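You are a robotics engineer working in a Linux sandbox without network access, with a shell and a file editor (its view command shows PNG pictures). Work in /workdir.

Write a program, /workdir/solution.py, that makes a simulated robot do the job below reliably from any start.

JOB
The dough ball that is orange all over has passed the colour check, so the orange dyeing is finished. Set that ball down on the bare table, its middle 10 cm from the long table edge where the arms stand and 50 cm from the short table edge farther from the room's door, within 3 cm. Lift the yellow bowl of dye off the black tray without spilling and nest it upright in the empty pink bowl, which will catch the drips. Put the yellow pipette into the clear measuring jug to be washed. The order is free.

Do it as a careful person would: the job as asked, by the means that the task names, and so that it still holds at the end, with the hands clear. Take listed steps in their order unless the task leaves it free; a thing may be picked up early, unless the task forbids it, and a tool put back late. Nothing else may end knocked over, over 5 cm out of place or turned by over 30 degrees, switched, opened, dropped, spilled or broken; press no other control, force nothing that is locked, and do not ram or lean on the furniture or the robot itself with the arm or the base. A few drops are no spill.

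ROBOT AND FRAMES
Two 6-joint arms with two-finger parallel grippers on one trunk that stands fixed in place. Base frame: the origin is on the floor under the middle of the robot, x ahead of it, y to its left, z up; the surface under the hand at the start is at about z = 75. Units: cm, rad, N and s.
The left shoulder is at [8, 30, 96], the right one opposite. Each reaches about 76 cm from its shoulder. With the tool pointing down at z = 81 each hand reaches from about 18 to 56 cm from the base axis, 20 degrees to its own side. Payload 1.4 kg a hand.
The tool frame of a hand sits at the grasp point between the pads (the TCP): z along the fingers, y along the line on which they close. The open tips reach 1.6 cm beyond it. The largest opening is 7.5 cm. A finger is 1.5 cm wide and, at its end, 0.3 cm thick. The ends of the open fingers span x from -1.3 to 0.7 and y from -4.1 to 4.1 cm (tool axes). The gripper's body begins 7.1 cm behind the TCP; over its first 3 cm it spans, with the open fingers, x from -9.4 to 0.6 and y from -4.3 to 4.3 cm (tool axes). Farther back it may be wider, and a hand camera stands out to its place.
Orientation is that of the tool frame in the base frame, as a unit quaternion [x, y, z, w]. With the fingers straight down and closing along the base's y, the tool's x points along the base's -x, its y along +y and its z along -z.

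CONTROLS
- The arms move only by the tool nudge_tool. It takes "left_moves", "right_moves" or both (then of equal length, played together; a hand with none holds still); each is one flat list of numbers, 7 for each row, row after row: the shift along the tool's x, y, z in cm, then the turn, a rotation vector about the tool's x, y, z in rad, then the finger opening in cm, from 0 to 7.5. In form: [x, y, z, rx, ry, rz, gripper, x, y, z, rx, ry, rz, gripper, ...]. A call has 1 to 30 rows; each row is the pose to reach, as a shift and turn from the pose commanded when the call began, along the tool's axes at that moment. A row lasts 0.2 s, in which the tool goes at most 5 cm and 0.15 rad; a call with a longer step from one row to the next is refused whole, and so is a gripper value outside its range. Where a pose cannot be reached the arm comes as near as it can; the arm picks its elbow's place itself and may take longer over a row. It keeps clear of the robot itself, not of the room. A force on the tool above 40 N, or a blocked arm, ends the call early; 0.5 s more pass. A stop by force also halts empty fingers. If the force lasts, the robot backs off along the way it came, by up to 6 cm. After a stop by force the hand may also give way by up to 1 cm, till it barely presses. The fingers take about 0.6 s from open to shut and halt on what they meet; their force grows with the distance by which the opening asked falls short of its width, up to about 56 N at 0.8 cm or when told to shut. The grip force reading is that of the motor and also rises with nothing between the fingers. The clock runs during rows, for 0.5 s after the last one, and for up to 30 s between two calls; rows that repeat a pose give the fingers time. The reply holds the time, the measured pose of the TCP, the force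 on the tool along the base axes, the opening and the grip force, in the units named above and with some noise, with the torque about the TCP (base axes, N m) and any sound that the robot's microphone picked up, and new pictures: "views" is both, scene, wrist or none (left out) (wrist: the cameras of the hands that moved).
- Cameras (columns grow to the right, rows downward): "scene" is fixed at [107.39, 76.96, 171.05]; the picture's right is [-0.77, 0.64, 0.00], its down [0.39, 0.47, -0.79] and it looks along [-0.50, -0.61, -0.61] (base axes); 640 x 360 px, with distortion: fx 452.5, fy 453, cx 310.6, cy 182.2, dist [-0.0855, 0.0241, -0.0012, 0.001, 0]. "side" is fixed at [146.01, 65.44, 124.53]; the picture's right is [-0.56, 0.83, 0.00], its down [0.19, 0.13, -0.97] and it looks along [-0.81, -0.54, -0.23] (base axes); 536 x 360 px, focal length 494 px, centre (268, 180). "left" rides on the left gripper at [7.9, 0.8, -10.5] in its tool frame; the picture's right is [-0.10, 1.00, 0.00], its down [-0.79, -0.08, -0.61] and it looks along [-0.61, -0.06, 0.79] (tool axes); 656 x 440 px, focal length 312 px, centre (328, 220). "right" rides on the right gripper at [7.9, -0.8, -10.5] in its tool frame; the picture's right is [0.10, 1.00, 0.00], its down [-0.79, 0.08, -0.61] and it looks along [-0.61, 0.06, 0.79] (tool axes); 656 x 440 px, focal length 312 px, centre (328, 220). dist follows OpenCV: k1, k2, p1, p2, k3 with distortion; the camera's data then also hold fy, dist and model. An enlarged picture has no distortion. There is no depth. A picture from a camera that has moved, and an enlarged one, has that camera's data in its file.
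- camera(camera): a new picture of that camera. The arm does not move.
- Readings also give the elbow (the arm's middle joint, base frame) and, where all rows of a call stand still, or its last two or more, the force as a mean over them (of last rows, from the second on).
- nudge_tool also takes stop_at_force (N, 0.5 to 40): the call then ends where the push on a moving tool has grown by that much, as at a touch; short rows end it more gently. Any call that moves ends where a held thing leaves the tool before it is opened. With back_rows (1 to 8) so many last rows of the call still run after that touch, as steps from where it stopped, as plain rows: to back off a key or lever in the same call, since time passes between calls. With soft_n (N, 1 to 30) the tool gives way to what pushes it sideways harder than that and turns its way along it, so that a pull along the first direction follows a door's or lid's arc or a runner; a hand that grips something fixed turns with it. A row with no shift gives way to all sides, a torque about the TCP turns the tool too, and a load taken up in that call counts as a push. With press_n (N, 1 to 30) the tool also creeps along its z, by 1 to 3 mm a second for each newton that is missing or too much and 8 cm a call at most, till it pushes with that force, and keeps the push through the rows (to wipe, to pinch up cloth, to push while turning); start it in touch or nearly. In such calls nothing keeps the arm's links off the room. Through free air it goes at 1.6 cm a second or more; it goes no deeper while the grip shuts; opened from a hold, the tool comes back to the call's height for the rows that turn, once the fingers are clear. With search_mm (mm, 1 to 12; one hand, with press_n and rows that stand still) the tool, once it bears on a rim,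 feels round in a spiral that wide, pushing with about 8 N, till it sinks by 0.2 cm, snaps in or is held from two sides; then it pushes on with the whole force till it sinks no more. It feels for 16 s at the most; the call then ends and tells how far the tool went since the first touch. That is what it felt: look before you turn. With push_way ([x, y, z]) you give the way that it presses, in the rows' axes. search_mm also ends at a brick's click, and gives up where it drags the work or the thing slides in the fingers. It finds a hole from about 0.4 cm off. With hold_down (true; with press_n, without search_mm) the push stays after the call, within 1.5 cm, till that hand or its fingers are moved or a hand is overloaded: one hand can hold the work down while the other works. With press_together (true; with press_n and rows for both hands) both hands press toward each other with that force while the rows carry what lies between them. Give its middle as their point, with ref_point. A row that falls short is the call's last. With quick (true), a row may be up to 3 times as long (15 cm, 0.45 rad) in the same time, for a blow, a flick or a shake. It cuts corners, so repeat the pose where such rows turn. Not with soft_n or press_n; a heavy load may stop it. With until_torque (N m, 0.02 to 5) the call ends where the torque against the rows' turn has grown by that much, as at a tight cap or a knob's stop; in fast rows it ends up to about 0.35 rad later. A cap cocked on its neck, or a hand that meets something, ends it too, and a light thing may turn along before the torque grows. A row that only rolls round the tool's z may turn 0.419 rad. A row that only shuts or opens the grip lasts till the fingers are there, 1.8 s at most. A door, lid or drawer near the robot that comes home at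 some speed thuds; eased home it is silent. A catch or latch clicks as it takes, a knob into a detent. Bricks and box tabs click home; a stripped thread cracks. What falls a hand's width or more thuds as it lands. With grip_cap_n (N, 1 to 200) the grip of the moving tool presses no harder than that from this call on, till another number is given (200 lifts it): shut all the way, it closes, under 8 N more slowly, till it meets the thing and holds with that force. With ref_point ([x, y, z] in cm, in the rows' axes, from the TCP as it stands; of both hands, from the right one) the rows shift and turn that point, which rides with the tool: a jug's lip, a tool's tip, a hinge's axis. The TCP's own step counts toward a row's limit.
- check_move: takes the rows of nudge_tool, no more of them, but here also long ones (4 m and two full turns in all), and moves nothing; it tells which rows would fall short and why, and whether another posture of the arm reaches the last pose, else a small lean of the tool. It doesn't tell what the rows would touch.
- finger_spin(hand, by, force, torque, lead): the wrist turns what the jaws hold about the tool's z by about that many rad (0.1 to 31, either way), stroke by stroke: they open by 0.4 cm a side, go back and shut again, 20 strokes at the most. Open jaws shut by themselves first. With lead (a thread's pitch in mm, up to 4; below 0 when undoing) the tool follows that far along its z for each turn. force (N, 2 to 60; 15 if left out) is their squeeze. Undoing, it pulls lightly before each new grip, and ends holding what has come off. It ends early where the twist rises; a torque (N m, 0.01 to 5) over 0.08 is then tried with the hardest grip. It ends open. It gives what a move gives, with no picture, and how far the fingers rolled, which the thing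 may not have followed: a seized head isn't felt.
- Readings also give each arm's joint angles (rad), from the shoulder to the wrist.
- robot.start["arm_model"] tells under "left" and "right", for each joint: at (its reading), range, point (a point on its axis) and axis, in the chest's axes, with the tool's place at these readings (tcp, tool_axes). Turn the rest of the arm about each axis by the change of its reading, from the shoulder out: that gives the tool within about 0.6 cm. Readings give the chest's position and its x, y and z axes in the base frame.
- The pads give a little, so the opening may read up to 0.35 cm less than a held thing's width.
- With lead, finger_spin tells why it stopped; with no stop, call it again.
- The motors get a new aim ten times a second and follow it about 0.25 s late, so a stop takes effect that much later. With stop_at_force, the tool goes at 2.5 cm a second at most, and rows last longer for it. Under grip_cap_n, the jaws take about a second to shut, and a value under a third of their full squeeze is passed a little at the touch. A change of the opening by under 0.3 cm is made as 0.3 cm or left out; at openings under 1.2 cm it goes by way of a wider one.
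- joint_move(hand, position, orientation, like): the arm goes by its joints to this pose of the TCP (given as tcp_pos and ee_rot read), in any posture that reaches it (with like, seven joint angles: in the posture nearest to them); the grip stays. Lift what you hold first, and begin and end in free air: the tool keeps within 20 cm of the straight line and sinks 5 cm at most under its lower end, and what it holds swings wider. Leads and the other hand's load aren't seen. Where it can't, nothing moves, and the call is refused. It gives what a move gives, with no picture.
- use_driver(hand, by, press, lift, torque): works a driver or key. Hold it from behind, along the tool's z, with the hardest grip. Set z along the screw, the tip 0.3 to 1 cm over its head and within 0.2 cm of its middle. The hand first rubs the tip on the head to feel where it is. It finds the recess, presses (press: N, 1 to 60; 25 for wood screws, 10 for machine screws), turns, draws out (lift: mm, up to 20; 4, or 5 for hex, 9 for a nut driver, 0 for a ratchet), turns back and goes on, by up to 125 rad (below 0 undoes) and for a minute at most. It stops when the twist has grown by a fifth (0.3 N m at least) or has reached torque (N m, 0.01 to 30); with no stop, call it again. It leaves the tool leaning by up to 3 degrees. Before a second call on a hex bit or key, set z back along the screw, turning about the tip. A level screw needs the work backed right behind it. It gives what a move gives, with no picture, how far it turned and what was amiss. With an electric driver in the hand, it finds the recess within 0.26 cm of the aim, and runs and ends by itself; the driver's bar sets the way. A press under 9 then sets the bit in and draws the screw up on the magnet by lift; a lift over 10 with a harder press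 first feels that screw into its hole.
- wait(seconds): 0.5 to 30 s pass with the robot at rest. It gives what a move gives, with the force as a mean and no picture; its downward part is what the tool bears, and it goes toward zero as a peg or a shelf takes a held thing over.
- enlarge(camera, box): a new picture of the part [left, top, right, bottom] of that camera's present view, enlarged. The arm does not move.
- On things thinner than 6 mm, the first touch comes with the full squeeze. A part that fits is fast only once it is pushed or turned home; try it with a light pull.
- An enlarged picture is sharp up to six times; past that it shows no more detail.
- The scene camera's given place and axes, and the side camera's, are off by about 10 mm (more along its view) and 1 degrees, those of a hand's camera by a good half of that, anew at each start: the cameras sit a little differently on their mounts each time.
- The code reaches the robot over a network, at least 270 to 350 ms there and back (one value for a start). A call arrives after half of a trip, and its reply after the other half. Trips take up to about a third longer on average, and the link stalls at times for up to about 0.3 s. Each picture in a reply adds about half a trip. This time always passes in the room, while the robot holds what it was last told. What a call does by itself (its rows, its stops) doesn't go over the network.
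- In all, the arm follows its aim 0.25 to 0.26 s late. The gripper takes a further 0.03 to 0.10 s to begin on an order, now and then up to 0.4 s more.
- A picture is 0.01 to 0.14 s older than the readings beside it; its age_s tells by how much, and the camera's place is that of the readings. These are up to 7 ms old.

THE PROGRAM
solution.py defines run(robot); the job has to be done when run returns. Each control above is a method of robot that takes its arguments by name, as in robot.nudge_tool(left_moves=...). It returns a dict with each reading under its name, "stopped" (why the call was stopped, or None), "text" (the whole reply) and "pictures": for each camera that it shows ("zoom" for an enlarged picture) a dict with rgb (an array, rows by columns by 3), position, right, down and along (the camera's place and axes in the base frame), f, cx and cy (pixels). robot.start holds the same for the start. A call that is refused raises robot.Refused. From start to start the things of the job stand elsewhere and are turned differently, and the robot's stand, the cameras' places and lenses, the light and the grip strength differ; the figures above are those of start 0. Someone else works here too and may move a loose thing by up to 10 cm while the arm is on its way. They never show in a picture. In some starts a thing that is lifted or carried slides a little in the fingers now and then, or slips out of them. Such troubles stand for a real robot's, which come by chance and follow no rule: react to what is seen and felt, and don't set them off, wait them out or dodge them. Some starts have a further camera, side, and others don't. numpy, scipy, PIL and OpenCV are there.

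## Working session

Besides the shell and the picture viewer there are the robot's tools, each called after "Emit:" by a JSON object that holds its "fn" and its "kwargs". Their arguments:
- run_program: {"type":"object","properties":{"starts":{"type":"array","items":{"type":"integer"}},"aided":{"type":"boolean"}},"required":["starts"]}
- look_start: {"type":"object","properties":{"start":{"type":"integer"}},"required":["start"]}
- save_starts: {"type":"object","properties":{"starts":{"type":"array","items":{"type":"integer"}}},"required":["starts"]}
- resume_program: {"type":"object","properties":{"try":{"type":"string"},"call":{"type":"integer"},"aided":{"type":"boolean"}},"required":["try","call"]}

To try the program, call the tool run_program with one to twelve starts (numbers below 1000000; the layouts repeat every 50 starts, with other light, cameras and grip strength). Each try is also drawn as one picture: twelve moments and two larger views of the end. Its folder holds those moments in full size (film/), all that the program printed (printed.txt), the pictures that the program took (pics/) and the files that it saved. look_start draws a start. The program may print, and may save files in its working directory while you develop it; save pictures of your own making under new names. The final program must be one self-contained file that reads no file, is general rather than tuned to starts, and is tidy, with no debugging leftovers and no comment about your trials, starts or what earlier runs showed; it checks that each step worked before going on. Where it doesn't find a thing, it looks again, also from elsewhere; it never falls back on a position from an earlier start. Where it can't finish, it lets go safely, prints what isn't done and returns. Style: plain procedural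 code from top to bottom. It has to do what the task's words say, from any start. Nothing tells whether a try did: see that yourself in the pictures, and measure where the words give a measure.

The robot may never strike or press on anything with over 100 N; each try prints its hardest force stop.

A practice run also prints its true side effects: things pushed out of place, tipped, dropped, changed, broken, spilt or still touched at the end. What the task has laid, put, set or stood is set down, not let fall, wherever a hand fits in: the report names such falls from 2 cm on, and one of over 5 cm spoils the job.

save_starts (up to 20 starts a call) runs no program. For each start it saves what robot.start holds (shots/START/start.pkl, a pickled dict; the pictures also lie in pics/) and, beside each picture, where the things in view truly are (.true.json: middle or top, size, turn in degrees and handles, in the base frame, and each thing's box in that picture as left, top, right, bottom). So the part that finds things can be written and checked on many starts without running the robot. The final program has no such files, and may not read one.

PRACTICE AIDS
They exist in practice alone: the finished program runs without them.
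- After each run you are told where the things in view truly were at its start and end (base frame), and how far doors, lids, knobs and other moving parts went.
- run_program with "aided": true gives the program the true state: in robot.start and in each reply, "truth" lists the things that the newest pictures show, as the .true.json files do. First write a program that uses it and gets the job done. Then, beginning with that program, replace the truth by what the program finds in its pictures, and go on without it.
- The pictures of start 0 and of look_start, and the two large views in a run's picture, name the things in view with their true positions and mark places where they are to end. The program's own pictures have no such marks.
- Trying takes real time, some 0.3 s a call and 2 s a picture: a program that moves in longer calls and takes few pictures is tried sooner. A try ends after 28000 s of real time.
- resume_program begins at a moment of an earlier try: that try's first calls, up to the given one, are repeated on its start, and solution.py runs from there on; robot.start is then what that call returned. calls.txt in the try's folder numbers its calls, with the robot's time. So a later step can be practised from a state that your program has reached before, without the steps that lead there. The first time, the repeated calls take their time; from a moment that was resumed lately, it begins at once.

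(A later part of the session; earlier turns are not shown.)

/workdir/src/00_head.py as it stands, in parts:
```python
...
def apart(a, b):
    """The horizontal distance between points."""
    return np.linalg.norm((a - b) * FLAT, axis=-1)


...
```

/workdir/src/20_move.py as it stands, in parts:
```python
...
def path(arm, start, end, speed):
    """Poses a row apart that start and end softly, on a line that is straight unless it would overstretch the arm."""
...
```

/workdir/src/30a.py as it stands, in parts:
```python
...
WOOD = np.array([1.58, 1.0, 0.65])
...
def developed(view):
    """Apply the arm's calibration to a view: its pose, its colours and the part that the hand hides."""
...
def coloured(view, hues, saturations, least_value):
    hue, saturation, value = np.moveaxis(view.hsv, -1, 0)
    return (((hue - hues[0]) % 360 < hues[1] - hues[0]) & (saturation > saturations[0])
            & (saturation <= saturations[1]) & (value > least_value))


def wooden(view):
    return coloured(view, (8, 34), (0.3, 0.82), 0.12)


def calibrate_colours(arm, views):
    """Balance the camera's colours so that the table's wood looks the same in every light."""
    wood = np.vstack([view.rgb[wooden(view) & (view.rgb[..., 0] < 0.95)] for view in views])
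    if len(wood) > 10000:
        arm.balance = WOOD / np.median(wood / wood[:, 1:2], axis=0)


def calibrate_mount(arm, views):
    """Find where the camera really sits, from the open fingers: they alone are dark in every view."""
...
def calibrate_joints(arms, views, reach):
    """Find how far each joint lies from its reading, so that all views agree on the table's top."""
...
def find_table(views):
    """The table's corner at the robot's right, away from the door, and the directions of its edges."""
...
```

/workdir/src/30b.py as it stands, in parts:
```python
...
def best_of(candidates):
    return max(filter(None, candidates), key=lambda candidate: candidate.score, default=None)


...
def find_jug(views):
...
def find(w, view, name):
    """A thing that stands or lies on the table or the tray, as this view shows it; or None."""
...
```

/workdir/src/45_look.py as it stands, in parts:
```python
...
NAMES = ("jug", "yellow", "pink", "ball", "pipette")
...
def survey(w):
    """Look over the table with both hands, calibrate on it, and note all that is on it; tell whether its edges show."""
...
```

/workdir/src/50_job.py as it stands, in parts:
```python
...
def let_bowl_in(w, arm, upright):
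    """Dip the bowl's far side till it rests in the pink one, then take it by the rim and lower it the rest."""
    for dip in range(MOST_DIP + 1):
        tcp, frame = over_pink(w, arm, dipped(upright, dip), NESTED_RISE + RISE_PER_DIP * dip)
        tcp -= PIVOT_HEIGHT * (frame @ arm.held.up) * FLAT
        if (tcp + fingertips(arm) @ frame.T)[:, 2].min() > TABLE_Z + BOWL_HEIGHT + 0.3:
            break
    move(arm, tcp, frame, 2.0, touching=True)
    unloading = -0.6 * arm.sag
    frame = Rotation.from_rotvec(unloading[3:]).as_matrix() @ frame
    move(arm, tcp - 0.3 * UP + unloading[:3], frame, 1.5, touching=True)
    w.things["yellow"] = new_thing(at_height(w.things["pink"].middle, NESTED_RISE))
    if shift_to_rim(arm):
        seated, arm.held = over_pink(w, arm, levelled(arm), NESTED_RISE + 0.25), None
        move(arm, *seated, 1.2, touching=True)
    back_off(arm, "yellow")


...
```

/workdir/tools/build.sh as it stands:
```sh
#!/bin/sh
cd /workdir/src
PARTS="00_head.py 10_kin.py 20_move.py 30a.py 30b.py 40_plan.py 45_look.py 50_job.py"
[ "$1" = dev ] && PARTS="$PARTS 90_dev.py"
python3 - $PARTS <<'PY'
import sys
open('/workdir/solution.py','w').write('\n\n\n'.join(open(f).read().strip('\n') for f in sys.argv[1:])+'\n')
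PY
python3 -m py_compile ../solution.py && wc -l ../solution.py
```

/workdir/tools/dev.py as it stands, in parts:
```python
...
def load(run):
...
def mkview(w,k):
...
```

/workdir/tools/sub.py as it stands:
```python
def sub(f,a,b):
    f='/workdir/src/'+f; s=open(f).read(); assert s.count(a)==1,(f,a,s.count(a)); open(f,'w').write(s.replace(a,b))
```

```bash
cd /workdir && python3 - <<'E'
import re,glob,collections,numpy as np
N=collections.Counter()
for d in sorted(glob.glob('runs/070_*')):
    odd=[]; v=''; n=0
    for l in open(d+'/log.txt'):
        m=re.match(r'TRIAL (cycle|release) (\S+) (\d+) (.*)',l)
        if m:
            ph=re.findall(r'(\w+): z(\S+) t(\d+) out(\S+) sh(\S+) yaw(\S+) pt(\d+)',m[4]); v=m[2]
            if m[1]=='release':
                n+=1
                if any(float(p[4])>1.0 or abs(int(p[5]))>14 for p in ph): odd.append('R '+' '.join('%s:t%s/pt%s/sh%s/y%s'%(p[0],p[2],p[6],p[4],p[5]) for p in ph))
            elif any(p[0]=='STOP' or abs(int(p[5]))>20 or int(p[2])>16 for p in ph): odd.append('C '+' '.join('%s:t%s/pt%s/sh%s/y%s'%(p[0],p[2],p[6],p[4],p[5]) for p in ph))
    print(d[-3:],v,n)
    for o in odd[:6]: print('     ',o)
E
tail -22 runs/070_start652/log.txt | cut -c1-150 | sed 's/_run>handle_bowl>//'; grep -v '^[0-9]\|miss\|TRUE' runs/070_start662/log.txt | cut -c1-200 | head
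```

```text
650 slack 21
652  0
654 slack 22
      R held:t3/pt3/sh0.0/y+0 slack:t3/pt3/sh3.1/y-7 open:t0/pt0/sh6.4/y-68
656 wide 22
      R held:t2/pt2/sh0.0/y+0 open:t0/pt0/sh1.4/y+10
      R held:t1/pt1/sh0.0/y+0 open:t0/pt0/sh1.6/y+0
      R held:t2/pt2/sh0.0/y+0 open:t0/pt0/sh1.4/y+1
      R held:t1/pt1/sh0.0/y+0 open:t0/pt0/sh1.8/y+0
660 wide 22
      R held:t2/pt2/sh0.0/y+0 open:t0/pt0/sh1.8/y-10
      R held:t3/pt2/sh0.0/y+0 open:t0/pt0/sh1.3/y+3
      R held:t2/pt2/sh0.0/y+0 open:t0/pt0/sh1.1/y-2
662  0
669 wide 21
      R held:t2/pt2/sh0.0/y+0 open:t0/pt0/sh1.4/y-7
      R held:t1/pt1/sh0.0/y+0 open:t0/pt0/sh1.7/y-1
673 wide 22
      R held:t3/pt3/sh0.0/y+0 open:t0/pt0/sh1.4/y+1
      R held:t3/pt3/sh0.0/y+0 open:t0/pt0/sh1.6/y+4
      R held:t2/pt2/sh0.0/y+0 open:t0/pt0/sh1.2/y-13
      R held:t2/pt2/sh0.0/y+0 open:t0/pt0/sh1.8/y-2
      R held:t3/pt3/sh0.0/y+0 open:t0/pt0/sh1.4/y-26
      R held:t2/pt2/sh0.0/y+0 open:t0/pt0/sh0.9/y-15
685 slack 22
      R held:t2/pt2/sh0.0/y+0 slack:t0/pt0/sh2.8/y-21 open:t0/pt0/sh2.8/y-21
688 wide 22
      R held:t3/pt3/sh0.0/y+0 open:t0/pt0/sh2.8/y+1
      R held:t4/pt4/sh0.0/y+0 open:t0/pt0/sh0.6/y-29
      R held:t4/pt4/sh0.0/y+0 open:t0/pt0/sh1.1/y-4
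36 96.7 l grip>set_fingers 1 [57.2 17.2 79. ] D47.6 t17 r-56 F [-2  1  1] gap 1.8 0.2  
37 98.2 l grip>set_fingers 1 [57.2 17.2 79. ] D47.6 t17 r-56 F [-1  0  1] gap 1.41 0.0  
      TRUE yellow [61.  14.4 78. ] 92.0 
38 99.2 l grip>set_fingers 1 [57.3 17.2 79. ] D47.6 t17 r-56 F [-6  1  1] gap 0.99 0.4  
39 101.8 l grip>set_fingers 8 [57.3 17.1 79.1] D47.7 t17 r-56 F [-7  1  1] gap 0.6 59.0  
      TRUE yellow [61.3 14.5 78.2] 95.0 3
40 104.8 l lift_bowl>move 11 [57.2 17.4 81.9] D48.1 t16 r-56 F [-1 -1 -3] gap 0.45 58.5  
      TRUE yellow [61.2 14.1 78.7] 94.0 2
41 None camera left look_at_held_bowl
   HELD [-0.5  -3.8   6.67] foot [61.06 13.93 76.02] tilt [ 0.74 -1.37] depth 1.82
42 107.5 l free_hands>set_down>travel 7 [56.9 17.3 83.7] D48.3 t16 r-56 F [-1  0 -5] gap 0.45 58.8  
      TRUE yellow [60.9 14.1 80.5] 93.0 2
43 109.7 l free_hands>set_down>settle>settle>move 7 [56.9 17.2 82.2] D47.7 t17 r-56 F [-2  1 -1] gap 0.45 59.5  
      TRUE yellow [61.  13.9 79.2] 93.0 2
         settled [-0.03  0.06  0.14] 0.4 at [56.71 17.33 81.84]
44 112.6 l free_hands>set_down>move 10 [57.1 17.1 81. ] D47.4 t17 r-56 F [1 0 1] gap 0.45 58.8  
      TRUE yellow [61.2 13.8 78.1] 93.0 1
         miss [ 0.1 -0.1  0.6] 0.9 sag [ 0.8 -0.4  1.3]
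45 113.8 l free_hands>set_down>relax 2 [57.1 17.2 81. ] D47.4 t17 r-56 F [2 0 0] gap 0.45 59.0  
46 115.8 l free_hands>set_down>back_off>set_fingers 5 [57.1 17.2 81. ] D47.4 t17 r-56 F [0 0 0] gap 2.97 0.0  
47 118.8 l free_hands>set_down>back_off>move 11 [56.7 17.7 83.8] D47.8 t17 r-55 F [ 2  0 -2] gap 2.97 0.0  
48 121.6 l free_hands>set_down>back_off>rise>move 10 [56.7 17.7 88.8] D49.1 t17 r-55 F [-1  0 -2] gap 2.97 0.1  
   SURVEY 94s None [0.8 0.3 0.5 1.  1.6 2.9] [ 0.7 -3.2 -1.6 -1.9 -1.8 -0.4]
   SEEN yellow middle=[66.42 14.56 75.35] cover=1.0 fill=0.97 score=0.97
   SEEN pink middle=[45.34 37.39 74.97] cover=1.0 fill=0.98 score=0.98
   SEEN ball middle=[63.15 25.45 77.69] cover=1.0 fill=0.87 score=0.87
   SEEN pipette middle=[47.4   4.94 75.5 ] heading=142.77 score=0.87
```

```bash
cd /workdir && grep -n '^def \|^# ---' src/30a.py src/30b.py | cut -c1-110; sed -n '/^def table_pixels/,/^def find_clutter/p;/^def find_table/,/^def find_clutter/p' src/30a.py src/30b.py | head -120; cat tools/rp.py | head -30
```

```text
src/30a.py:1:# ---------------------------------------------------------------- the hand cameras
src/30a.py:10:def view_of(arm, picture):
src/30a.py:22:def developed(view):
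src/30a.py:37:def aimed(view, drift=0.0):
src/30a.py:44:def look(arm):
src/30a.py:48:def project(view, points):
src/30a.py:53:def rays(view, pixels):
src/30a.py:58:def on_plane(view, pixels, height):
src/30a.py:64:def sample(view, image, points):
src/30a.py:71:def plan_grid(step, height):
src/30a.py:77:def disc(radius):
src/30a.py:81:def grown(mask, radius):
src/30a.py:85:def shrunk(mask, radius):
src/30a.py:89:def filled(view, pixels):
src/30a.py:95:def blobs(mask, least):
src/30a.py:101:def coloured(view, hues, saturations, least_value):
src/30a.py:107:def wooden(view):
src/30a.py:111:def calibrate_colours(arm, views):
src/30a.py:118:def calibrate_mount(arm, views):
src/30a.py:139:def table_marks(view):
src/30a.py:156:def common_marks(a, b, reach):
src/30a.py:172:def mark_misses(links):
src/30a.py:179:def calibrate_joints(arms, views, reach):
src/30a.py:198:def mosaic(views, images, step, height):
src/30a.py:207:def find_table(views):
src/30b.py:3:# ---------------------------------------------------------------- finding things
src/30b.py:8:def new_thing(middle, heading=0.0, up=UP, **more):
src/30b.py:13:def ring(middle, radius, height):
src/30b.py:17:def outline_of(name, thing):
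src/30b.py:32:def colour_mask(view, name):
src/30b.py:47:def border_of(blob, hidden):
src/30b.py:54:def cleaned(mask, hidden):
src/30b.py:58:def fit_round(view, name, mask, hidden, guess, spread):
src/30b.py:94:def find_round(view, name, hidden, height):
src/30b.py:104:def best_of(candidates):
src/30b.py:108:def find_pipette(view, hidden, last=None):
src/30b.py:146:def jug_scores(view, middles):
src/30b.py:164:def find_jug(views):
src/30b.py:175:def in_jug(view, jug):
src/30b.py:185:def in_pink(view, bowl):
src/30b.py:193:def track(view, name, hidden, guess, spread):
src/30b.py:199:def find(w, view, name):
src/30b.py:216:def before_robot(point):
src/30b.py:220:def inside_edge(w, points):
src/30b.py:224:def find_clutter(w, views):
def find_table(views):
    """The table's corner at the robot's right, away from the door, and the directions of its edges."""
    grid, redness = mosaic(views, [view.rgb[..., 0] - view.rgb[..., 2] for view in views], 0.2, 0.0)
    step = np.nan_to_num(redness[4:] - redness[:-4]).clip(0, 0.3)
    x, y = grid[2:-2][step > 0.1][:, :2].T
    slopes, bins = np.arange(-0.2, 0.2, 0.002), np.arange(28, 70, 0.2) + 0.1
    votes = np.array([np.convolve(np.histogram(x - slope * y, bins, weights=step[step > 0.1])[0], [1, 2, 1], "same")
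                      for slope in slopes])
    i, j = np.unravel_index(np.argmax(votes), votes.shape)
    along = unit(np.array([slopes[i], 1.0, 0.0]))
    inward, origin = np.cross(along, UP), np.array([bins[j] + 0.1, 0.0, TABLE_Z])

    way = np.arange(-90, 0, 0.1)
    strip = origin + way[:, None, None] * along + np.arange(1.5, 12, 0.5)[:, None] * inward
    wood = np.nansum([sample(view, np.where(view.hidden, np.nan, wooden(view) - 0.5), strip)
                      for view in views], axis=(0, 2))
    k = np.argmin(np.cumsum(wood.clip(-5, 5)))
    if votes[i, j] < 100 or k < 20 or wood[k - 20:k].mean() > -2 or wood[k:k + 20].mean() < 2:
        return None
    return SimpleNamespace(corner=origin + (way[k] + 0.05) * along, inward=inward, along=along)


# ---------------------------------------------------------------- finding things

DIRECTIONS = level(np.arange(0, 360, 2.0))[:, :2]


def new_thing(middle, heading=0.0, up=UP, **more):
    """A thing's place: the middle of the ball or the pipette, the foot's middle of a vessel."""
    return SimpleNamespace(middle=middle, heading=heading, up=up, **more)


def ring(middle, radius, height):
    return middle + radius * level(np.arange(0, 360, 35 / radius)) + height * UP


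def outline_of(name, thing):
    """Points on a thing's surface."""
    if name == "ball":
        return np.vstack([ring(thing.middle, BALL_RADIUS * np.cos(a), 0.95 * BALL_RADIUS * np.sin(a))
                          for a in np.linspace(-1.4, 1.4, 11)])
    if name == "pipette":
        return thing.middle + np.linspace(-0.5, 0.5, 25)[:, None] * PIPETTE_LENGTH * level(thing.heading)
    if name == "jug":
        wall = [ring(thing.middle, JUG_FOOT + s * (JUG_RIM - JUG_FOOT), s * JUG_HEIGHT) for s in np.linspace(0, 1, 16)]
        return np.vstack(wall + [ring(thing.middle, JUG_RIM + 1.2, JUG_HEIGHT - 0.3)])
    rim = BOWL_RIM if name == "yellow" else PINK_RIM
    wall = np.vstack([ring(0.0, share * rim, height) for height, share in BOWL_PROFILE])
    return thing.middle + wall @ righting(thing.up)


def colour_mask(view, name):
    """Where the view shows the colours of the ball or of a bowl, but not their dim reflections."""
    hue, saturation, value = np.moveaxis(view.hsv, -1, 0)
    chroma = saturation * value
    if name == "ball":
        unlike_wood = (hue - 22) / 10 + (saturation - 0.62) / 0.25 > 0.9
        return coloured(view, (20, 46), (0.55, 1.1), 0.0) & (chroma > 0.13) & unlike_wood
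    if name == "yellow":
        wall = coloured(view, (37, 65), (0.42, 1.1), 0.0) & (chroma > 0.13)
        wall &= chroma > 0.33 * np.percentile(np.append(chroma[wall], 0.0), 90)
        dye, overlit = coloured(view, (-5, 20), (0.8, 1.1), 0.25), coloured(view, (50, 68), (0.25, 1.1), 0.95)
        return wall | dye | overlit
    return coloured(view, (-50, 7), (0.14, 0.7), 0.25)


def border_of(blob, hidden):
    """The blob's outer edge, where neither the picture's frame nor something nearer cuts it off."""
    edge = np.vstack(cv2.findContours(blob.astype(np.uint8), cv2.RETR_EXTERNAL, cv2.CHAIN_APPROX_NONE)[0])[:, 0]
    edge = edge[shrunk(np.pad(~hidden[1:-1, 1:-1], 1), 3)[edge[:, 1], edge[:, 0]]]
    return edge[::len(edge) // 150 + 1].astype(float)


def cleaned(mask, hidden):
    return shrunk(grown(grown(shrunk(mask, 1), 1), 2), 2) & ~hidden


def fit_round(view, name, mask, hidden, guess, spread):
    """Fit the ball's or a bowl's silhouette to the mask near a guess; spread is (sideways, up, tilt)."""
    pixels_per_cm = view.f / np.linalg.norm(guess - view.position)
    shape = outline_of(name, new_thing(np.zeros(3)))
    expected = filled(view, project(view, guess + shape))
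    parts = [part for part in blobs(mask, 40) if np.sum(expected & part) > 0.3 * min(part.sum(), expected.sum())]
    parts = [part for part in parts if part.sum() > 0.1 * parts[0].sum()]
    border = border_of(np.any(parts, axis=0), hidden) if parts else []
    if len(border) < 25:
        return None
    scale = np.array([spread[0], spread[0], spread[1], np.radians(spread[2]), np.radians(spread[2]), 0.0,
                      0.05 if name == "ball" else 0.01])

    def outline(x):
        return guess + (x * scale)[:3] + Rotation.from_rotvec((x * scale)[3:6]).apply(shape * (1 + (x * scale)[6]))

    def beyond(x):
        return border @ DIRECTIONS.T - (project(view, outline(x)) @ DIRECTIONS.T).max(axis=0)

    def misses(x, slack):
        miss = beyond(x).max(axis=1) / (slack * pixels_per_cm)
        return np.concatenate([x, np.where(miss > 0, 8, -5) * np.sqrt(np.log1p(miss ** 2) / len(miss))])

    x = np.zeros(7)
    for slack in (0.6, 0.25, 0.12):
        x = least_squares(misses, x + 0.01, args=(slack,), max_nfev=15).x
    close = np.abs(beyond(x).max(axis=1)) < max(2.0, 0.2 * pixels_per_cm)
    silhouette = filled(view, project(view, outline(x)))
    cover = len(set(beyond(x)[close].argmax(axis=1) // 10)) / 18
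    fill = np.sum(mask & silhouette) / (np.sum(silhouette & ~hidden) + 1)
    if name == "ball" and np.mean(mask[grown(silhouette, 0.8 * pixels_per_cm) & ~silhouette]) > 0.3:
        return None
    return new_thing(guess + (x * scale)[:3], up=Rotation.from_rotvec((x * scale)[3:6]).apply(UP),
                     cover=cover, fill=fill, score=cover * fill)


def find_round(view, name, hidden, height):
    """The ball or bowl, at about this height, whose silhouette its colours fill best."""
    mask, rise = cleaned(colour_mask(view, name), hidden), 0.0 if name == "ball" else BOWL_HEIGHT / 2
    guesses = [on_plane(view, np.mean(np.nonzero(blob), axis=1)[::-1], height + rise) - rise * UP
               for blob in blobs(mask, 150)[:4]]
    found = [fit_round(view, name, mask, hidden, guess, (8.0, 0.25, 0.5)) for guess in guesses
             if apart(guess, view.position) < 2.0 * (view.position[2] - TABLE_Z)]
# replay of pictures of full runs (009+)
import sys; sys.path.insert(0,'/workdir/tools')
import dev
from dev import *
exec(compile(open('/workdir/src/45_look.py').read(),'45_look','exec'),dev.__dict__)
exec(compile(open('/workdir/src/50_job.py').read(),'50_job','exec'),dev.__dict__)
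from dev import *
def world(run):
    w=load(run); A,w.table,w.clutter=pickle.load(open(f'/workdir/runs/{run}/survey.pkl','rb'))
    for a,x in zip(w.arms,A): a.mount,a.error,a.balance,a.shift=x
    w.target=w.table.corner+FROM_LONG_EDGE*w.table.inward+FROM_SHORT_EDGE*w.table.along
    return w
def at(w,n):
    k=[i for i,x in enumerate(w.pics) if x[0]['n']==n][0]; v=mkview(w,k); r=w.pics[k][0]
    w.things={a:new_thing(*b) for a,b in r['things'].items()}
    for a in w.arms: a.held=None
    if r['held']: v.arm.held=SimpleNamespace(**r['held'])
    v.n=n
    return v
```

```bash
cd /workdir && ls runs/070_start662/pics | grep png | tr '\n' ' '; cat tools/dev.py | head -40; sed -n 1,47p src/30a.py; sed -n '101,117p;198,206p' src/30a.py; python3 - <<'E'
import glob,numpy as np
from PIL import Image
f=[x for x in sorted(glob.glob('/workdir/runs/070_start662/pics/*.png')) if '000_' not in x][:10]
ims=[np.array(Image.open(x).convert('RGB').resize((328,220))) for x in f]+[np.zeros((220,328,3),np.uint8)]*2
Image.fromarray(np.vstack([np.hstack(ims[i*4:i*4+4]) for i in range(3)])).save('/workdir/out/m662.png')
E
```

```text
000_left.png 000_right.png 000_scene.png 000_side.png 005_left.png 008_left.png 010_left.png 013_left.png 017_right.png 019_right.png 022_right.png 024_right.png 027_right.png 029_right.png 034_left.png 036_left.png 039_left.png 041_left.png 045_right.png 048_right.png 050_right.png 053_right.png 055_right.png 058_right.png import sys,time; sys.path.insert(0,'/workdir/tools')
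import lib, numpy as np, pickle, glob, os
from mont import mont
np.set_printoptions(precision=2,suppress=True,linewidth=220)
for f in ['00_head','10_kin','20_move']+sorted(os.path.basename(x)[:-3] for x in glob.glob('/workdir/src/30[a-z].py'))+['40_plan']: exec(compile(open(f'/workdir/src/{f}.py').read(),f,'exec'))
exec(open('/workdir/src/30_truth.py').read().split('SURVEY =')[0])
import re
def load(run):
    s=int(run.split('start')[1]); st=lib.start(s%50) if s%50<40 else lib.start(0); robot=SimpleNamespace(start=st)
    if os.path.exists(f'/workdir/runs/{run}/start.pkl'): robot.start=pickle.load(open(f'/workdir/runs/{run}/start.pkl','rb'))
    w=SimpleNamespace(arms=[new_arm(robot,h) for h in SIDE],things={},run=run); w.arm=dict(zip(SIDE,w.arms))
    w.pics=[x for x in lib.runpics(run) if x[1] in SIDE]
    gaps={}; g={'l':7.5,'r':7.5}
    for l in open(f'/workdir/runs/{run}/log.txt'):
        m=re.match(r'(\d+) \S+ ([lr]) .* gap (\S+)',l)
        if m: g[m[2]]=float(m[3])
        m=re.match(r'(\d+) \S+ camera ([lr])',l)
        if m: gaps[int(m[1])]=g[m[2]]
    for r,c,p,f in w.pics: r['gap']=gaps[r['n']]
    T=sum((lib.truth(s%50,c) for c in ('scene','left','right')),[]) if s%50<40 else None
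    w.true=SimpleNamespace(things={})
    if T: true_world(w.true,T)
    return w
def mkview(w,k):
    r,c,p,f=w.pics[k]; arm=w.arm[c]
    def pose(p):
        A=lambda p: Rotation.from_matrix(np.column_stack([p['right'],p['down'],p['along']])).as_matrix()
        st=arm.robot.start['pictures'][c]; t0,f0=read_pose(arm.robot.start,c); fr=A(p)@(f0.T@A(st)).T
        return np.array(p['position'])-fr@((st['position']-t0)@f0),fr
    t,fr=pose(p); prev=[x for x in w.pics[:k] if x[1]==c]; q0=joints_of(c,*(pose(prev[-1][2]) if prev else read_pose(arm.robot.start,c)))[0]
    arm.play=r.get('play',-np.clip(joints_of(c,t,fr)[0]-q0,-1,1)*np.array([.15,0,0,0,0,0]))
    arm.reply={c+'_finger_gap':r['gap'],c+'_tcp_pos':t,c+'_ee_rot':Rotation.from_matrix(fr).as_quat()}; v=view_of(arm,p); v.read=(t,fr)
    v.name=f.split('/')[-3][4:]+'/'+f.split('/')[-1][:5]; v.chain=r['chain']; v.truth=true_things(r.get('truth',[])); v.all=r.get('truth',[]); return v
def calibrated(run,cache=True):
    w=load(run); w.views=[mkview(w,k) for k in range(len(w.pics)) if w.pics[k][0]['chain'].startswith('survey')]
    f=f'/workdir/runs/{run}/cal2.pkl'
    if cache and os.path.exists(f):
        A,V=pickle.load(open(f,'rb'))
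        for a,x in zip(w.arms,A): a.mount,a.error,a.balance,a.shift=x
        for v,x in zip(w.views,V): aimed(developed(v),x)
# ---------------------------------------------------------------- the hand cameras

FINGERTIPS = np.array([[0.6, -3.9, 1.55], [0.6, 3.9, 1.55]])
JOINT_ERRORS = np.array([0.8, 0.8, 0.8, 4.0, 4.0, 4.0])
JOINT_DRIFTS = np.array([0.1, 0.15, 0.15, 0.15, 0.15, 0.15])
SHIFT = 0.2
WOOD = np.array([1.58, 1.0, 0.65])


def view_of(arm, picture):
    """A picture of this hand's camera, with the arm's joints and the camera's place in tool axes."""
    start = arm.robot.start["pictures"][arm.hand]
    tcp, frame = read_pose(arm.robot.start, arm.hand)
    axes = Rotation.from_matrix(np.column_stack([start["right"], start["down"], start["along"]])).as_matrix()
    view = SimpleNamespace(arm=arm, joints=read_joints(arm) + arm.play, gap=finger_gap(arm),
                           eye=(start["position"] - tcp) @ frame, eye_axes=frame.T @ axes,
                           f=picture["f"], centre=np.array([picture["cx"], picture["cy"]]) - 0.5,
                           rgb=cv2.GaussianBlur(picture["rgb"].astype(np.float32) / 255, (0, 0), 0.8))
    return developed(view)


def developed(view):
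    """Apply the arm's calibration to a view: its pose, its colours and the part that the hand hides."""
    aimed(view)
    rgb = view.rgb * view.arm.balance.astype(np.float32)
    only_red_clipped = (view.rgb[..., 0] > 0.97) & (view.rgb[..., 1] < 0.95)
    overlit_wood = only_red_clipped & (abs(rgb[..., 2] - 0.7 * rgb[..., 1]) < 0.1 * rgb[..., 1])
    rgb[overlit_wood, 0] = np.maximum(rgb[overlit_wood, 0], 1.47 * rgb[overlit_wood, 1])
    view.hsv = cv2.cvtColor(rgb, cv2.COLOR_RGB2HSV)
    outline = project(view, view.tcp + hand_outline(view.arm.hand, view.gap)[:FINGER_POINTS + 22] @ view.frame.T)
    fingers = outline[:FINGER_POINTS].reshape(-1, 2, 3, 2)
    hand = np.any([filled(view, part) for part in (fingers[:, 0], fingers[:, 1], outline[FINGER_POINTS:])], axis=0)
    view.hidden = grown(hand, 5) | grown(grown(hand, 16) & (view.hsv[..., 1] < 0.5) & (view.hsv[..., 2] < 0.3), 1)
    return view


def aimed(view, drift=0.0):
    view.tcp, view.frame = true_pose(view.arm, view.joints + drift)
    view.position = view.tcp + view.frame @ (view.eye + view.arm.mount)
    view.axes = view.frame @ view.eye_axes
    return view


def look(arm):
    return view_of(arm, arm.robot.camera(camera=arm.hand)["pictures"][arm.hand])


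def coloured(view, hues, saturations, least_value):
    hue, saturation, value = np.moveaxis(view.hsv, -1, 0)
    return (((hue - hues[0]) % 360 < hues[1] - hues[0]) & (saturation > saturations[0])
            & (saturation <= saturations[1]) & (value > least_value))


def wooden(view):
    return coloured(view, (8, 34), (0.3, 0.82), 0.12)


def calibrate_colours(arm, views):
    """Balance the camera's colours so that the table's wood looks the same in every light."""
    wood = np.vstack([view.rgb[wooden(view) & (view.rgb[..., 0] < 0.95)] for view in views])
    if len(wood) > 10000:
        arm.balance = WOOD / np.median(wood / wood[:, 1:2], axis=0)


def mosaic(views, images, step, height):
    """The median of what the views show of each point of a map at this height; NaN where none does."""
    grid = plan_grid(step, height)
    layers = np.sort([np.where(apart(grid, view.position) < 1.6 * (view.position[2] - TABLE_Z),
                               sample(view, np.where(view.hidden, np.nan, image), grid), np.nan)
                      for view, image in zip(views, images)], axis=0)
    return grid, np.take_along_axis(layers, np.isfinite(layers).sum(axis=0, keepdims=True) // 2 % len(views), axis=0)[0]
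```

View /workdir/out/m662.png

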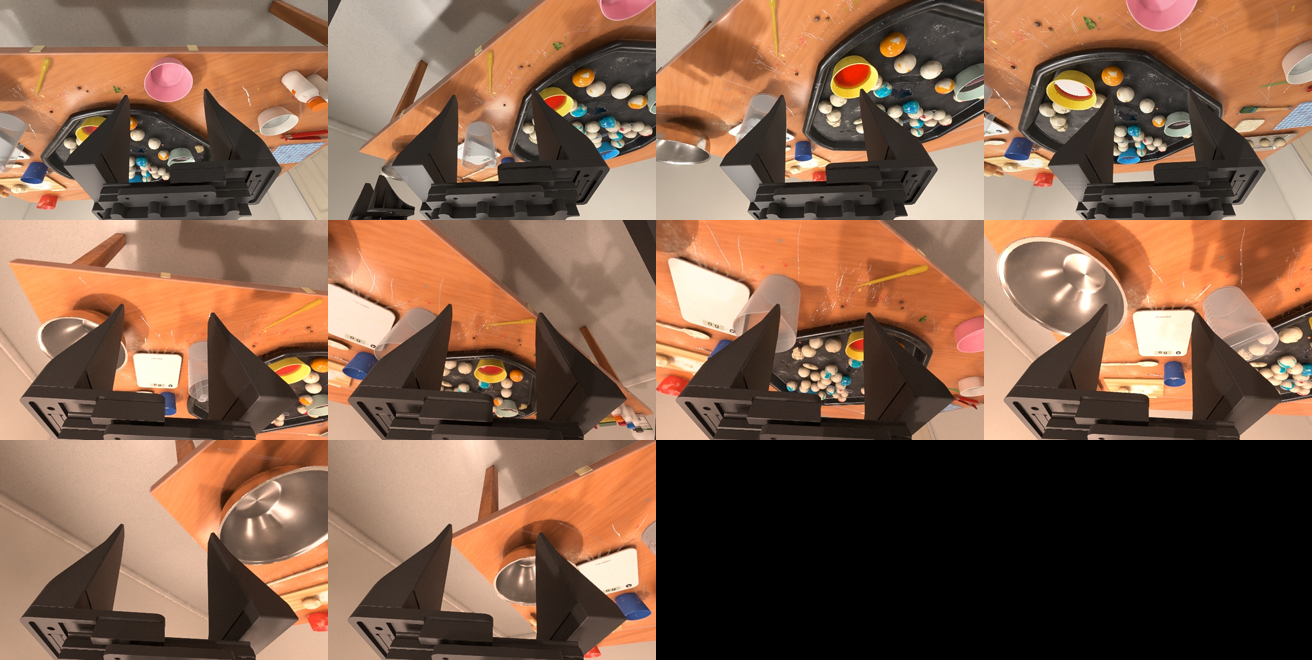

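```bash
cd /workdir && cat > tools/t_bal.py <<'E'
import sys; sys.path.insert(0,'/workdir/tools')
from dev import *
run=sys.argv[1]
w=load(run); views=[mkview(w,k) for k in range(len(w.pics)) if 'survey' in w.pics[k][0]['chain']][:10]
for arm in w.arms:
    own=[v for v in views if v.arm is arm]
    S=np.concatenate([v.hsv[wooden(v)&(v.rgb[...,0]<0.95)][:,1] for v in own])
    print(arm.hand,'sat hist .3-.82',np.histogram(S,np.arange(.3,.83,.04))[0]//1000)
    calibrate_mount(arm,own); calibrate_colours(arm,own); print(arm.balance)
    for v in own: developed(v)
    S=np.concatenate([v.hsv[wooden(v)&(v.rgb[...,0]<0.95)][:,1] for v in own])
    print(arm.hand,'sat hist .3-.82',np.histogram(S,np.arange(.3,.83,.04))[0]//1000)
E
python3 tools/t_bal.py 070_start662; sed -n '71,76p' src/30a.py; sed -n '146,184p' src/30b.py
```

```text
left sat hist .3-.82 [ 27  12  11  15  19  26  51  90 103  33   9   3   1]
[1.01 1.   1.03]
left sat hist .3-.82 [19 13 13 17 19 29 60 94 92 27  7  2  1]
right sat hist .3-.82 [404 210  96  61  49  35  19  15  28  80 122  22   4]
[1.22 1.   0.79]
right sat hist .3-.82 [  0   0   0   0   7 187 578 179  93  64  28  40 163]
def plan_grid(step, height):
    """Points that cover the room before the robot, as a map with rows along x."""
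    x, y = np.meshgrid(np.arange(28, 88, step), np.arange(-90, 62, step), indexing="ij")
    return np.stack([x, y, np.full(x.shape, TABLE_Z + height)], axis=-1)


def jug_scores(view, middles):
    """How well the milky outline of a jug at each of these places stands out against the wood."""
    milky = coloured(view, (0, 361), (-1, 0.36), 0.25).astype(np.float32)
    wood = coloured(view, (8, 34), (0.46, 0.85), 0.12).astype(np.float32)
    flare, above = (JUG_RIM - JUG_FOOT) / JUG_HEIGHT, view.position[2] - TABLE_Z
    half = np.degrees(np.arccos(np.clip((JUG_FOOT + flare * above) / apart(middles, view.position), 0, 1)))
    round_foot = np.concatenate([-np.ones(12), np.linspace(-1, 1, 20), np.ones(12)])
    height = np.concatenate([np.linspace(10, 0.5, 12), np.zeros(20), np.linspace(0.5, 10, 12)])
    outward = level(bearing(view.position - middles)[:, None] + half[:, None] * round_foot)
    wall = middles[:, None] + (JUG_FOOT + flare * height)[:, None] * outward + height[:, None] * UP

    def seen(image, margin):
        return np.nan_to_num(sample(view, cv2.GaussianBlur(image * ~view.hidden, (0, 0), 1.5), wall + margin * outward))

    score = seen(milky, -0.4) * seen(wood, 0.4) - 0.5 * seen(wood, -0.8) - seen(wood, -2.5)
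    return score.mean(axis=1) * (half > 30)


def find_jug(views):
    middles = plan_grid(0.6, 0.0).reshape(-1, 3)
    middles = middles[np.min([apart(middles, view.position) for view in views], axis=0) < 58]
    for _ in range(2):
        scores = np.array([jug_scores(view, middles) for view in views])
        i = np.argmax(scores.sum(axis=0))
        jug = new_thing(middles[i], score=scores[:, i].max())
        middles = middles[i] + 0.1 * np.transpose(combinations(np.arange(-6, 7), np.arange(-6, 7), [0]))
    return jug if jug.score > 0.3 else None


def in_jug(view, jug):
    """Whether a long yellow streak shows inside the jug's silhouette."""
    rims = np.vstack([ring(jug.middle, JUG_FOOT, 0), ring(jug.middle, JUG_RIM, JUG_HEIGHT)])
    inside = filled(view, project(view, rims))
    streaks = blobs(grown(inside & ~view.hidden & shrunk(coloured(view, (30, 70), (0.2, 1.1), 0.15), 1), 4), 100)
    sides = [sorted(cv2.minAreaRect(np.argwhere(streak).astype(np.float32))[1]) for streak in streaks]
    cm = np.linalg.norm(view.position - jug.middle - JUG_HEIGHT / 2 * UP) / view.f
    return any(length * cm > 4.0 and length > 2.5 * width for width, length in sides)
```

```bash
cd /workdir && python3 - <<'E'
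import sys; sys.path.insert(0,'tools')
from sub import sub
sub('30a.py','''    """Balance the camera's colours so that the table's wood looks the same in every light."""
    wood = np.vstack([view.rgb[wooden(view) & (view.rgb[..., 0] < 0.95)] for view in views])
    if len(wood) > 10000:
        arm.balance = WOOD / np.median(wood / wood[:, 1:2], axis=0)
''','''    """Balance the camera's colours so that the table's wood, the deepest brown in view, always looks the same."""
    browns = [coloured(view, (0, 45), (0.25, 1.1), 0.12) for view in views]
    saturations = np.concatenate([view.hsv[brown, 1] for view, brown in zip(views, browns)] + [[0.0]])
    masks = [brown & (view.hsv[..., 1] > 0.8 * np.percentile(saturations, 90)) for view, brown in zip(views, browns)]
    for _ in range(2):
        wood = np.vstack([view.rgb[mask & (view.rgb[..., 0] < 0.95)] for view, mask in zip(views, masks)])
        if len(wood) > 10000:
            arm.balance = WOOD / np.median(wood / wood[:, 1:2], axis=0)
        masks = [wooden(developed(view)) for view in views]
''')
E
cat > tools/t_bal.py <<'E'
import sys; sys.path.insert(0,'/workdir/tools')
from dev import *
from multiprocessing import Pool
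cv2.setNumThreads(1)
def one(run):
    try:
        w=load(run); views=[mkview(w,k) for k in [k for k in range(len(w.pics)) if 'survey' in w.pics[k][0]['chain']][:10]]
    except Exception as e: return None
    if len(views)<10: return None
    out=[]
    for arm in w.arms:
        own=[v for v in views if v.arm is arm]
        wood=np.vstack([v.rgb[wooden(v)&(v.rgb[...,0]<0.95)] for v in own]); old=WOOD/np.median(wood/wood[:,1:2],axis=0)
        calibrate_colours(arm,own); out.append((run,arm.hand,old,arm.balance,np.median(np.concatenate([v.hsv[wooden(v),2] for v in own]))))
    return out
runs={}
for d in sorted(glob.glob('/workdir/runs/0[2-9]*')):
    if os.path.exists(d+'/log.pkl') and os.path.exists(d+'/survey.pkl'): runs[d.split('start')[1]]=os.path.basename(d)
with Pool(os.cpu_count()) as p: R=sum([r for r in p.map(one,list(runs.values())) if r],[])
pickle.dump(R,open('/workdir/out/bal.pkl','wb'))
new=np.array([r[3] for r in R]); d=np.array([abs(np.log(r[3]/r[2])).max() for r in R])
print(len(R),'red',np.percentile(new[:,0],[0,2,50,98,100]),'blue',np.percentile(new[:,2],[0,2,50,98,100]),'value',np.percentile([r[4] for r in R],[0,2,50,98,100]),'change',np.percentile(d,[50,90,98]))
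for i in np.argsort(-d)[:8]: print(*R[i])
E
nproc; time python3 tools/t_bal.py
```

```text
2
300 red [0.86 0.95 1.03 1.1  1.15] blue [0.91 0.93 1.   1.09 1.16] value [0.55 0.62 0.75 0.88 1.02] change [0.   0.01 0.03]
070_start662 right [1.22 1.   0.79] [0.86 1.   1.16] 0.7601856
028_start18 left [0.97 1.   0.99] [0.93 1.   1.08] 0.63532823
067_start453 left [0.97 1.   0.98] [0.93 1.   1.07] 0.7032322
049_start11 left [0.98 1.   1.06] [0.96 1.   1.1 ] 0.7217485
067_start459 right [0.99 1.   1.1 ] [0.97 1.   1.14] 0.641476
045_start139 left [0.96 1.   1.03] [0.94 1.   1.07] 0.6696155
056_start250 right [0.97 1.   1.04] [0.95 1.   1.08] 0.7869007
064_start433 left [0.98 1.   1.  ] [0.96 1.   1.03] 0.733672
real	1m29.928s
user	2m26.761s
sys	0m6.889s
```

```bash
cd /workdir && cat > tools/t_stress.py <<'E'
import sys; sys.path.insert(0,'/workdir/tools')
from rp import *
import dev
from multiprocessing import Pool
cv2.setNumThreads(1)
G={'as is':[1,1,1],'warm':[1.14,1,0.84],'cold':[0.86,1,1.16],'dim':[.65,.65,.65],'bright':[1.25,1.25,1.25],'green':[0.93,1.05,0.93],'magenta':[1.05,0.93,1.05]}
def one(job):
    run,g=job; w=load(run); ks=[k for k in range(len(w.pics)) if 'survey' in w.pics[k][0]['chain']][:10]
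    for k in ks: w.pics[k][2]['rgb']=np.clip(w.pics[k][2]['rgb']*np.array(G[g]),0,255).astype(np.uint8)
    views=[mkview(w,k) for k in ks]
    for arm in w.arms:
        own=[v for v in views if v.arm is arm]; calibrate_mount(arm,own); calibrate_colours(arm,own)
    views=[developed(v) for v in views]
    for reach in (10.0,1.5): calibrate_joints(w.arms,views,reach)
    w.table=find_table(views); out=[]; T=w.true.things
    for name in NAMES:
        t=find_jug(views) if name=='jug' else best_of([find(w,v,name) for v in views])
        if t: w.things[name]=t
        out.append('%s %s'%(name[:4],'%.1f(%.2f)'%(apart(t.middle,T[name].middle),t.score) if t else 'NONE'))
    tg=w.table and (w.table.corner+10*w.table.inward+50*w.table.along-T['ball'].middle-[-13,-42,0])[:2]
    return '%s %-7s target %s %s'%(run[4:],g,tg,' '.join(out))
jobs=[('070_start662','as is'),('070_start662','dim'),('070_start662','bright')]+[(r,g) for r in sys.argv[1:] for g in G if g!='as is']
with Pool(2) as p:
    for r in p.imap(one,jobs): print(r,flush=True)
E
time OMP_NUM_THREADS=1 python3 tools/t_stress.py 070_start656 070_start669 070_start685
```

```text
start662 as is   target [ 0.2  -0.05] jug 0.1(0.79) yell 0.2(0.97) pink 0.1(0.98) ball 0.2(0.84) pipe 0.2(0.96)
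start662 dim     target [0.2  0.05] jug 0.1(0.81) yell 0.3(0.74) pink 0.1(0.98) ball 0.3(0.82) pipe 0.2(0.95)
start662 bright  target [0.53 0.33] jug 0.1(0.79) yell 0.3(0.79) pink 0.2(0.64) ball 0.3(0.81) pipe 0.2(0.98)
start656 warm    target [0.11 0.31] jug 0.2(0.81) yell 0.2(0.80) pink 0.3(0.98) ball 0.4(0.73) pipe 0.1(0.96)
start656 cold    target [0.31 0.21] jug 0.2(0.83) yell 0.2(0.80) pink 0.4(0.98) ball 0.4(0.72) pipe 0.1(0.95)
start656 dim     target [0.16 0.03] jug 0.1(0.82) yell 0.2(0.76) pink 0.3(0.98) ball 0.2(0.70) pipe 0.1(0.95)
start656 bright  target [0.2  0.25] jug 0.1(0.80) yell 0.3(0.77) pink 0.3(0.91) ball 0.3(0.76) pipe 0.2(0.98)
start656 green   target [0.11 0.01] jug 0.1(0.82) yell 0.3(0.80) pink 0.2(0.98) ball 0.2(0.73) pipe 0.1(0.95)
start656 magenta target [0.11 0.11] jug 0.2(0.82) yell 0.3(0.80) pink 0.2(0.98) ball 0.3(0.72) pipe 0.1(0.95)
start669 warm    target [ 0.16 -0.17] jug 0.1(0.95) yell 0.2(0.79) pink 0.1(0.99) ball 0.3(0.81) pipe 0.1(0.99)
start669 cold    target [ 0.31 -0.19] jug 0.1(0.94) yell 0.0(0.97) pink 0.2(0.99) ball 0.3(0.80) pipe 0.1(0.99)
start669 dim     target [0.27 0.09] jug 0.2(0.94) yell 0.1(0.96) pink 0.3(0.99) ball 0.4(0.80) pipe 0.1(0.99)
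start669 bright  target [0.36 0.03] jug 0.0(0.93) yell 0.0(0.95) pink 0.2(0.80) ball 0.2(0.80) pipe 0.1(0.99)
start669 green   target [0.27 0.09] jug 0.1(0.95) yell 0.1(0.96) pink 0.3(0.99) ball 0.4(0.80) pipe 0.1(0.98)
start669 magenta target [ 0.27 -0.11] jug 0.1(0.94) yell 0.1(0.96) pink 0.2(0.99) ball 0.4(0.80) pipe 0.1(0.99)
start685 warm    target [0.09 0.21] jug 0.2(0.86) yell 0.3(0.84) pink 0.2(0.99) ball 0.4(0.83) pipe 0.2(0.98)
start685 cold    target [0.35 0.03] jug 0.1(0.86) yell 0.3(0.84) pink 0.2(0.98) ball 0.4(0.78) pipe 0.2(0.98)
start685 dim     target [ 0.09 -0.09] jug 0.2(0.88) yell 0.3(0.84) pink 0.3(0.99) ball 0.4(0.73) pipe 0.3(0.98)
start685 bright  target [ 0.2  -0.05] jug 0.1(0.86) yell 0.3(0.83) pink 0.2(0.98) ball 0.3(0.80) pipe 0.2(0.99)
start685 green   target [ 0.35 -0.07] jug 0.1(0.87) yell 0.3(0.84) pink 0.2(0.98) ball 0.4(0.79) pipe 0.2(0.98)
start685 magenta target [0.29 0.11] jug 0.1(0.87) yell 0.2(0.84) pink 0.2(0.98) ball 0.4(0.80) pipe 0.2(0.98)
real	3m12.537s
user	5m29.544s
sys	0m34.144s
```

```bash
cd /workdir && python3 - <<'E'
import re,glob,collections,numpy as np
N=collections.defaultdict(list)
for d in sorted(glob.glob('runs/070_*')):
    for l in open(d+'/log.txt'):
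        m=re.match(r'TRIAL release (\S+) (\d+) (.*)',l)
        if m:
            ph=re.findall(r'(\w+): z(\S+) t(\d+) out(\S+) sh(\S+) yaw(\S+) pt(\d+)',m[3])
            t,pt=int(ph[0][2]),int(ph[0][6])
            kind='pair tilted' if pt else ('yellow leans in flat pink' if t else 'seated')
            N[(kind,m[1])].append((float(ph[-1][4]),abs(int(ph[-1][5]))))
for k in sorted(N):
    a=np.array(N[k]); print(k,len(a),'shift pct',np.percentile(a[:,0],[50,90,100]),'yaw',np.percentile(a[:,1],[50,90,100]))
E
```

```text
('pair tilted', 'slack') 57 shift pct [0.4 0.7 6.4] yaw [ 1.  6. 68.]
('pair tilted', 'wide') 99 shift pct [0.1 1.4 2.8] yaw [ 1.   5.2 29. ]
('seated', 'slack') 6 shift pct [0.   0.15 0.2 ] yaw [0.  0.5 1. ]
('seated', 'wide') 6 shift pct [0. 0. 0.] yaw [0. 0. 0.]
('yellow leans in flat pink', 'slack') 2 shift pct [0.2 0.2 0.2] yaw [0. 0. 0.]
('yellow leans in flat pink', 'wide') 4 shift pct [0.   0.14 0.2 ] yaw [0. 0. 0.]
```

```bash
cd /workdir && python3 - <<'E'
import sys; sys.path.insert(0,'tools')
from sub import sub
sub('50_job.py','''    """Dip the bowl's far side till it rests in the pink one, then take it by the rim and lower it the rest."""''','''    """Dip the bowl's far side till it rests in the pink one, then take it by the rim and lower it the rest of the way."""''')
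E
awk 'length>120{print FILENAME": "FNR": "length}' src/[0-5]*.py | grep -v truth; python3 - <<'E'
import sys; sys.path.insert(0,'/workdir/tools')
from sub import sub
sub('50_job.py','''then take it by the rim and lower it the rest of the way."""''','''then take it by the rim and ease it down."""''')
E
sh tools/build.sh final && cp solution.py old/final_071.py && awk 'length>120' solution.py | wc -l; python3 -m pyflakes solution.py 2>&1 | head -3
```

```text
src/50_job.py: 239: 122
1598 ../solution.py
0
python3.13: No module named pyflakes
```

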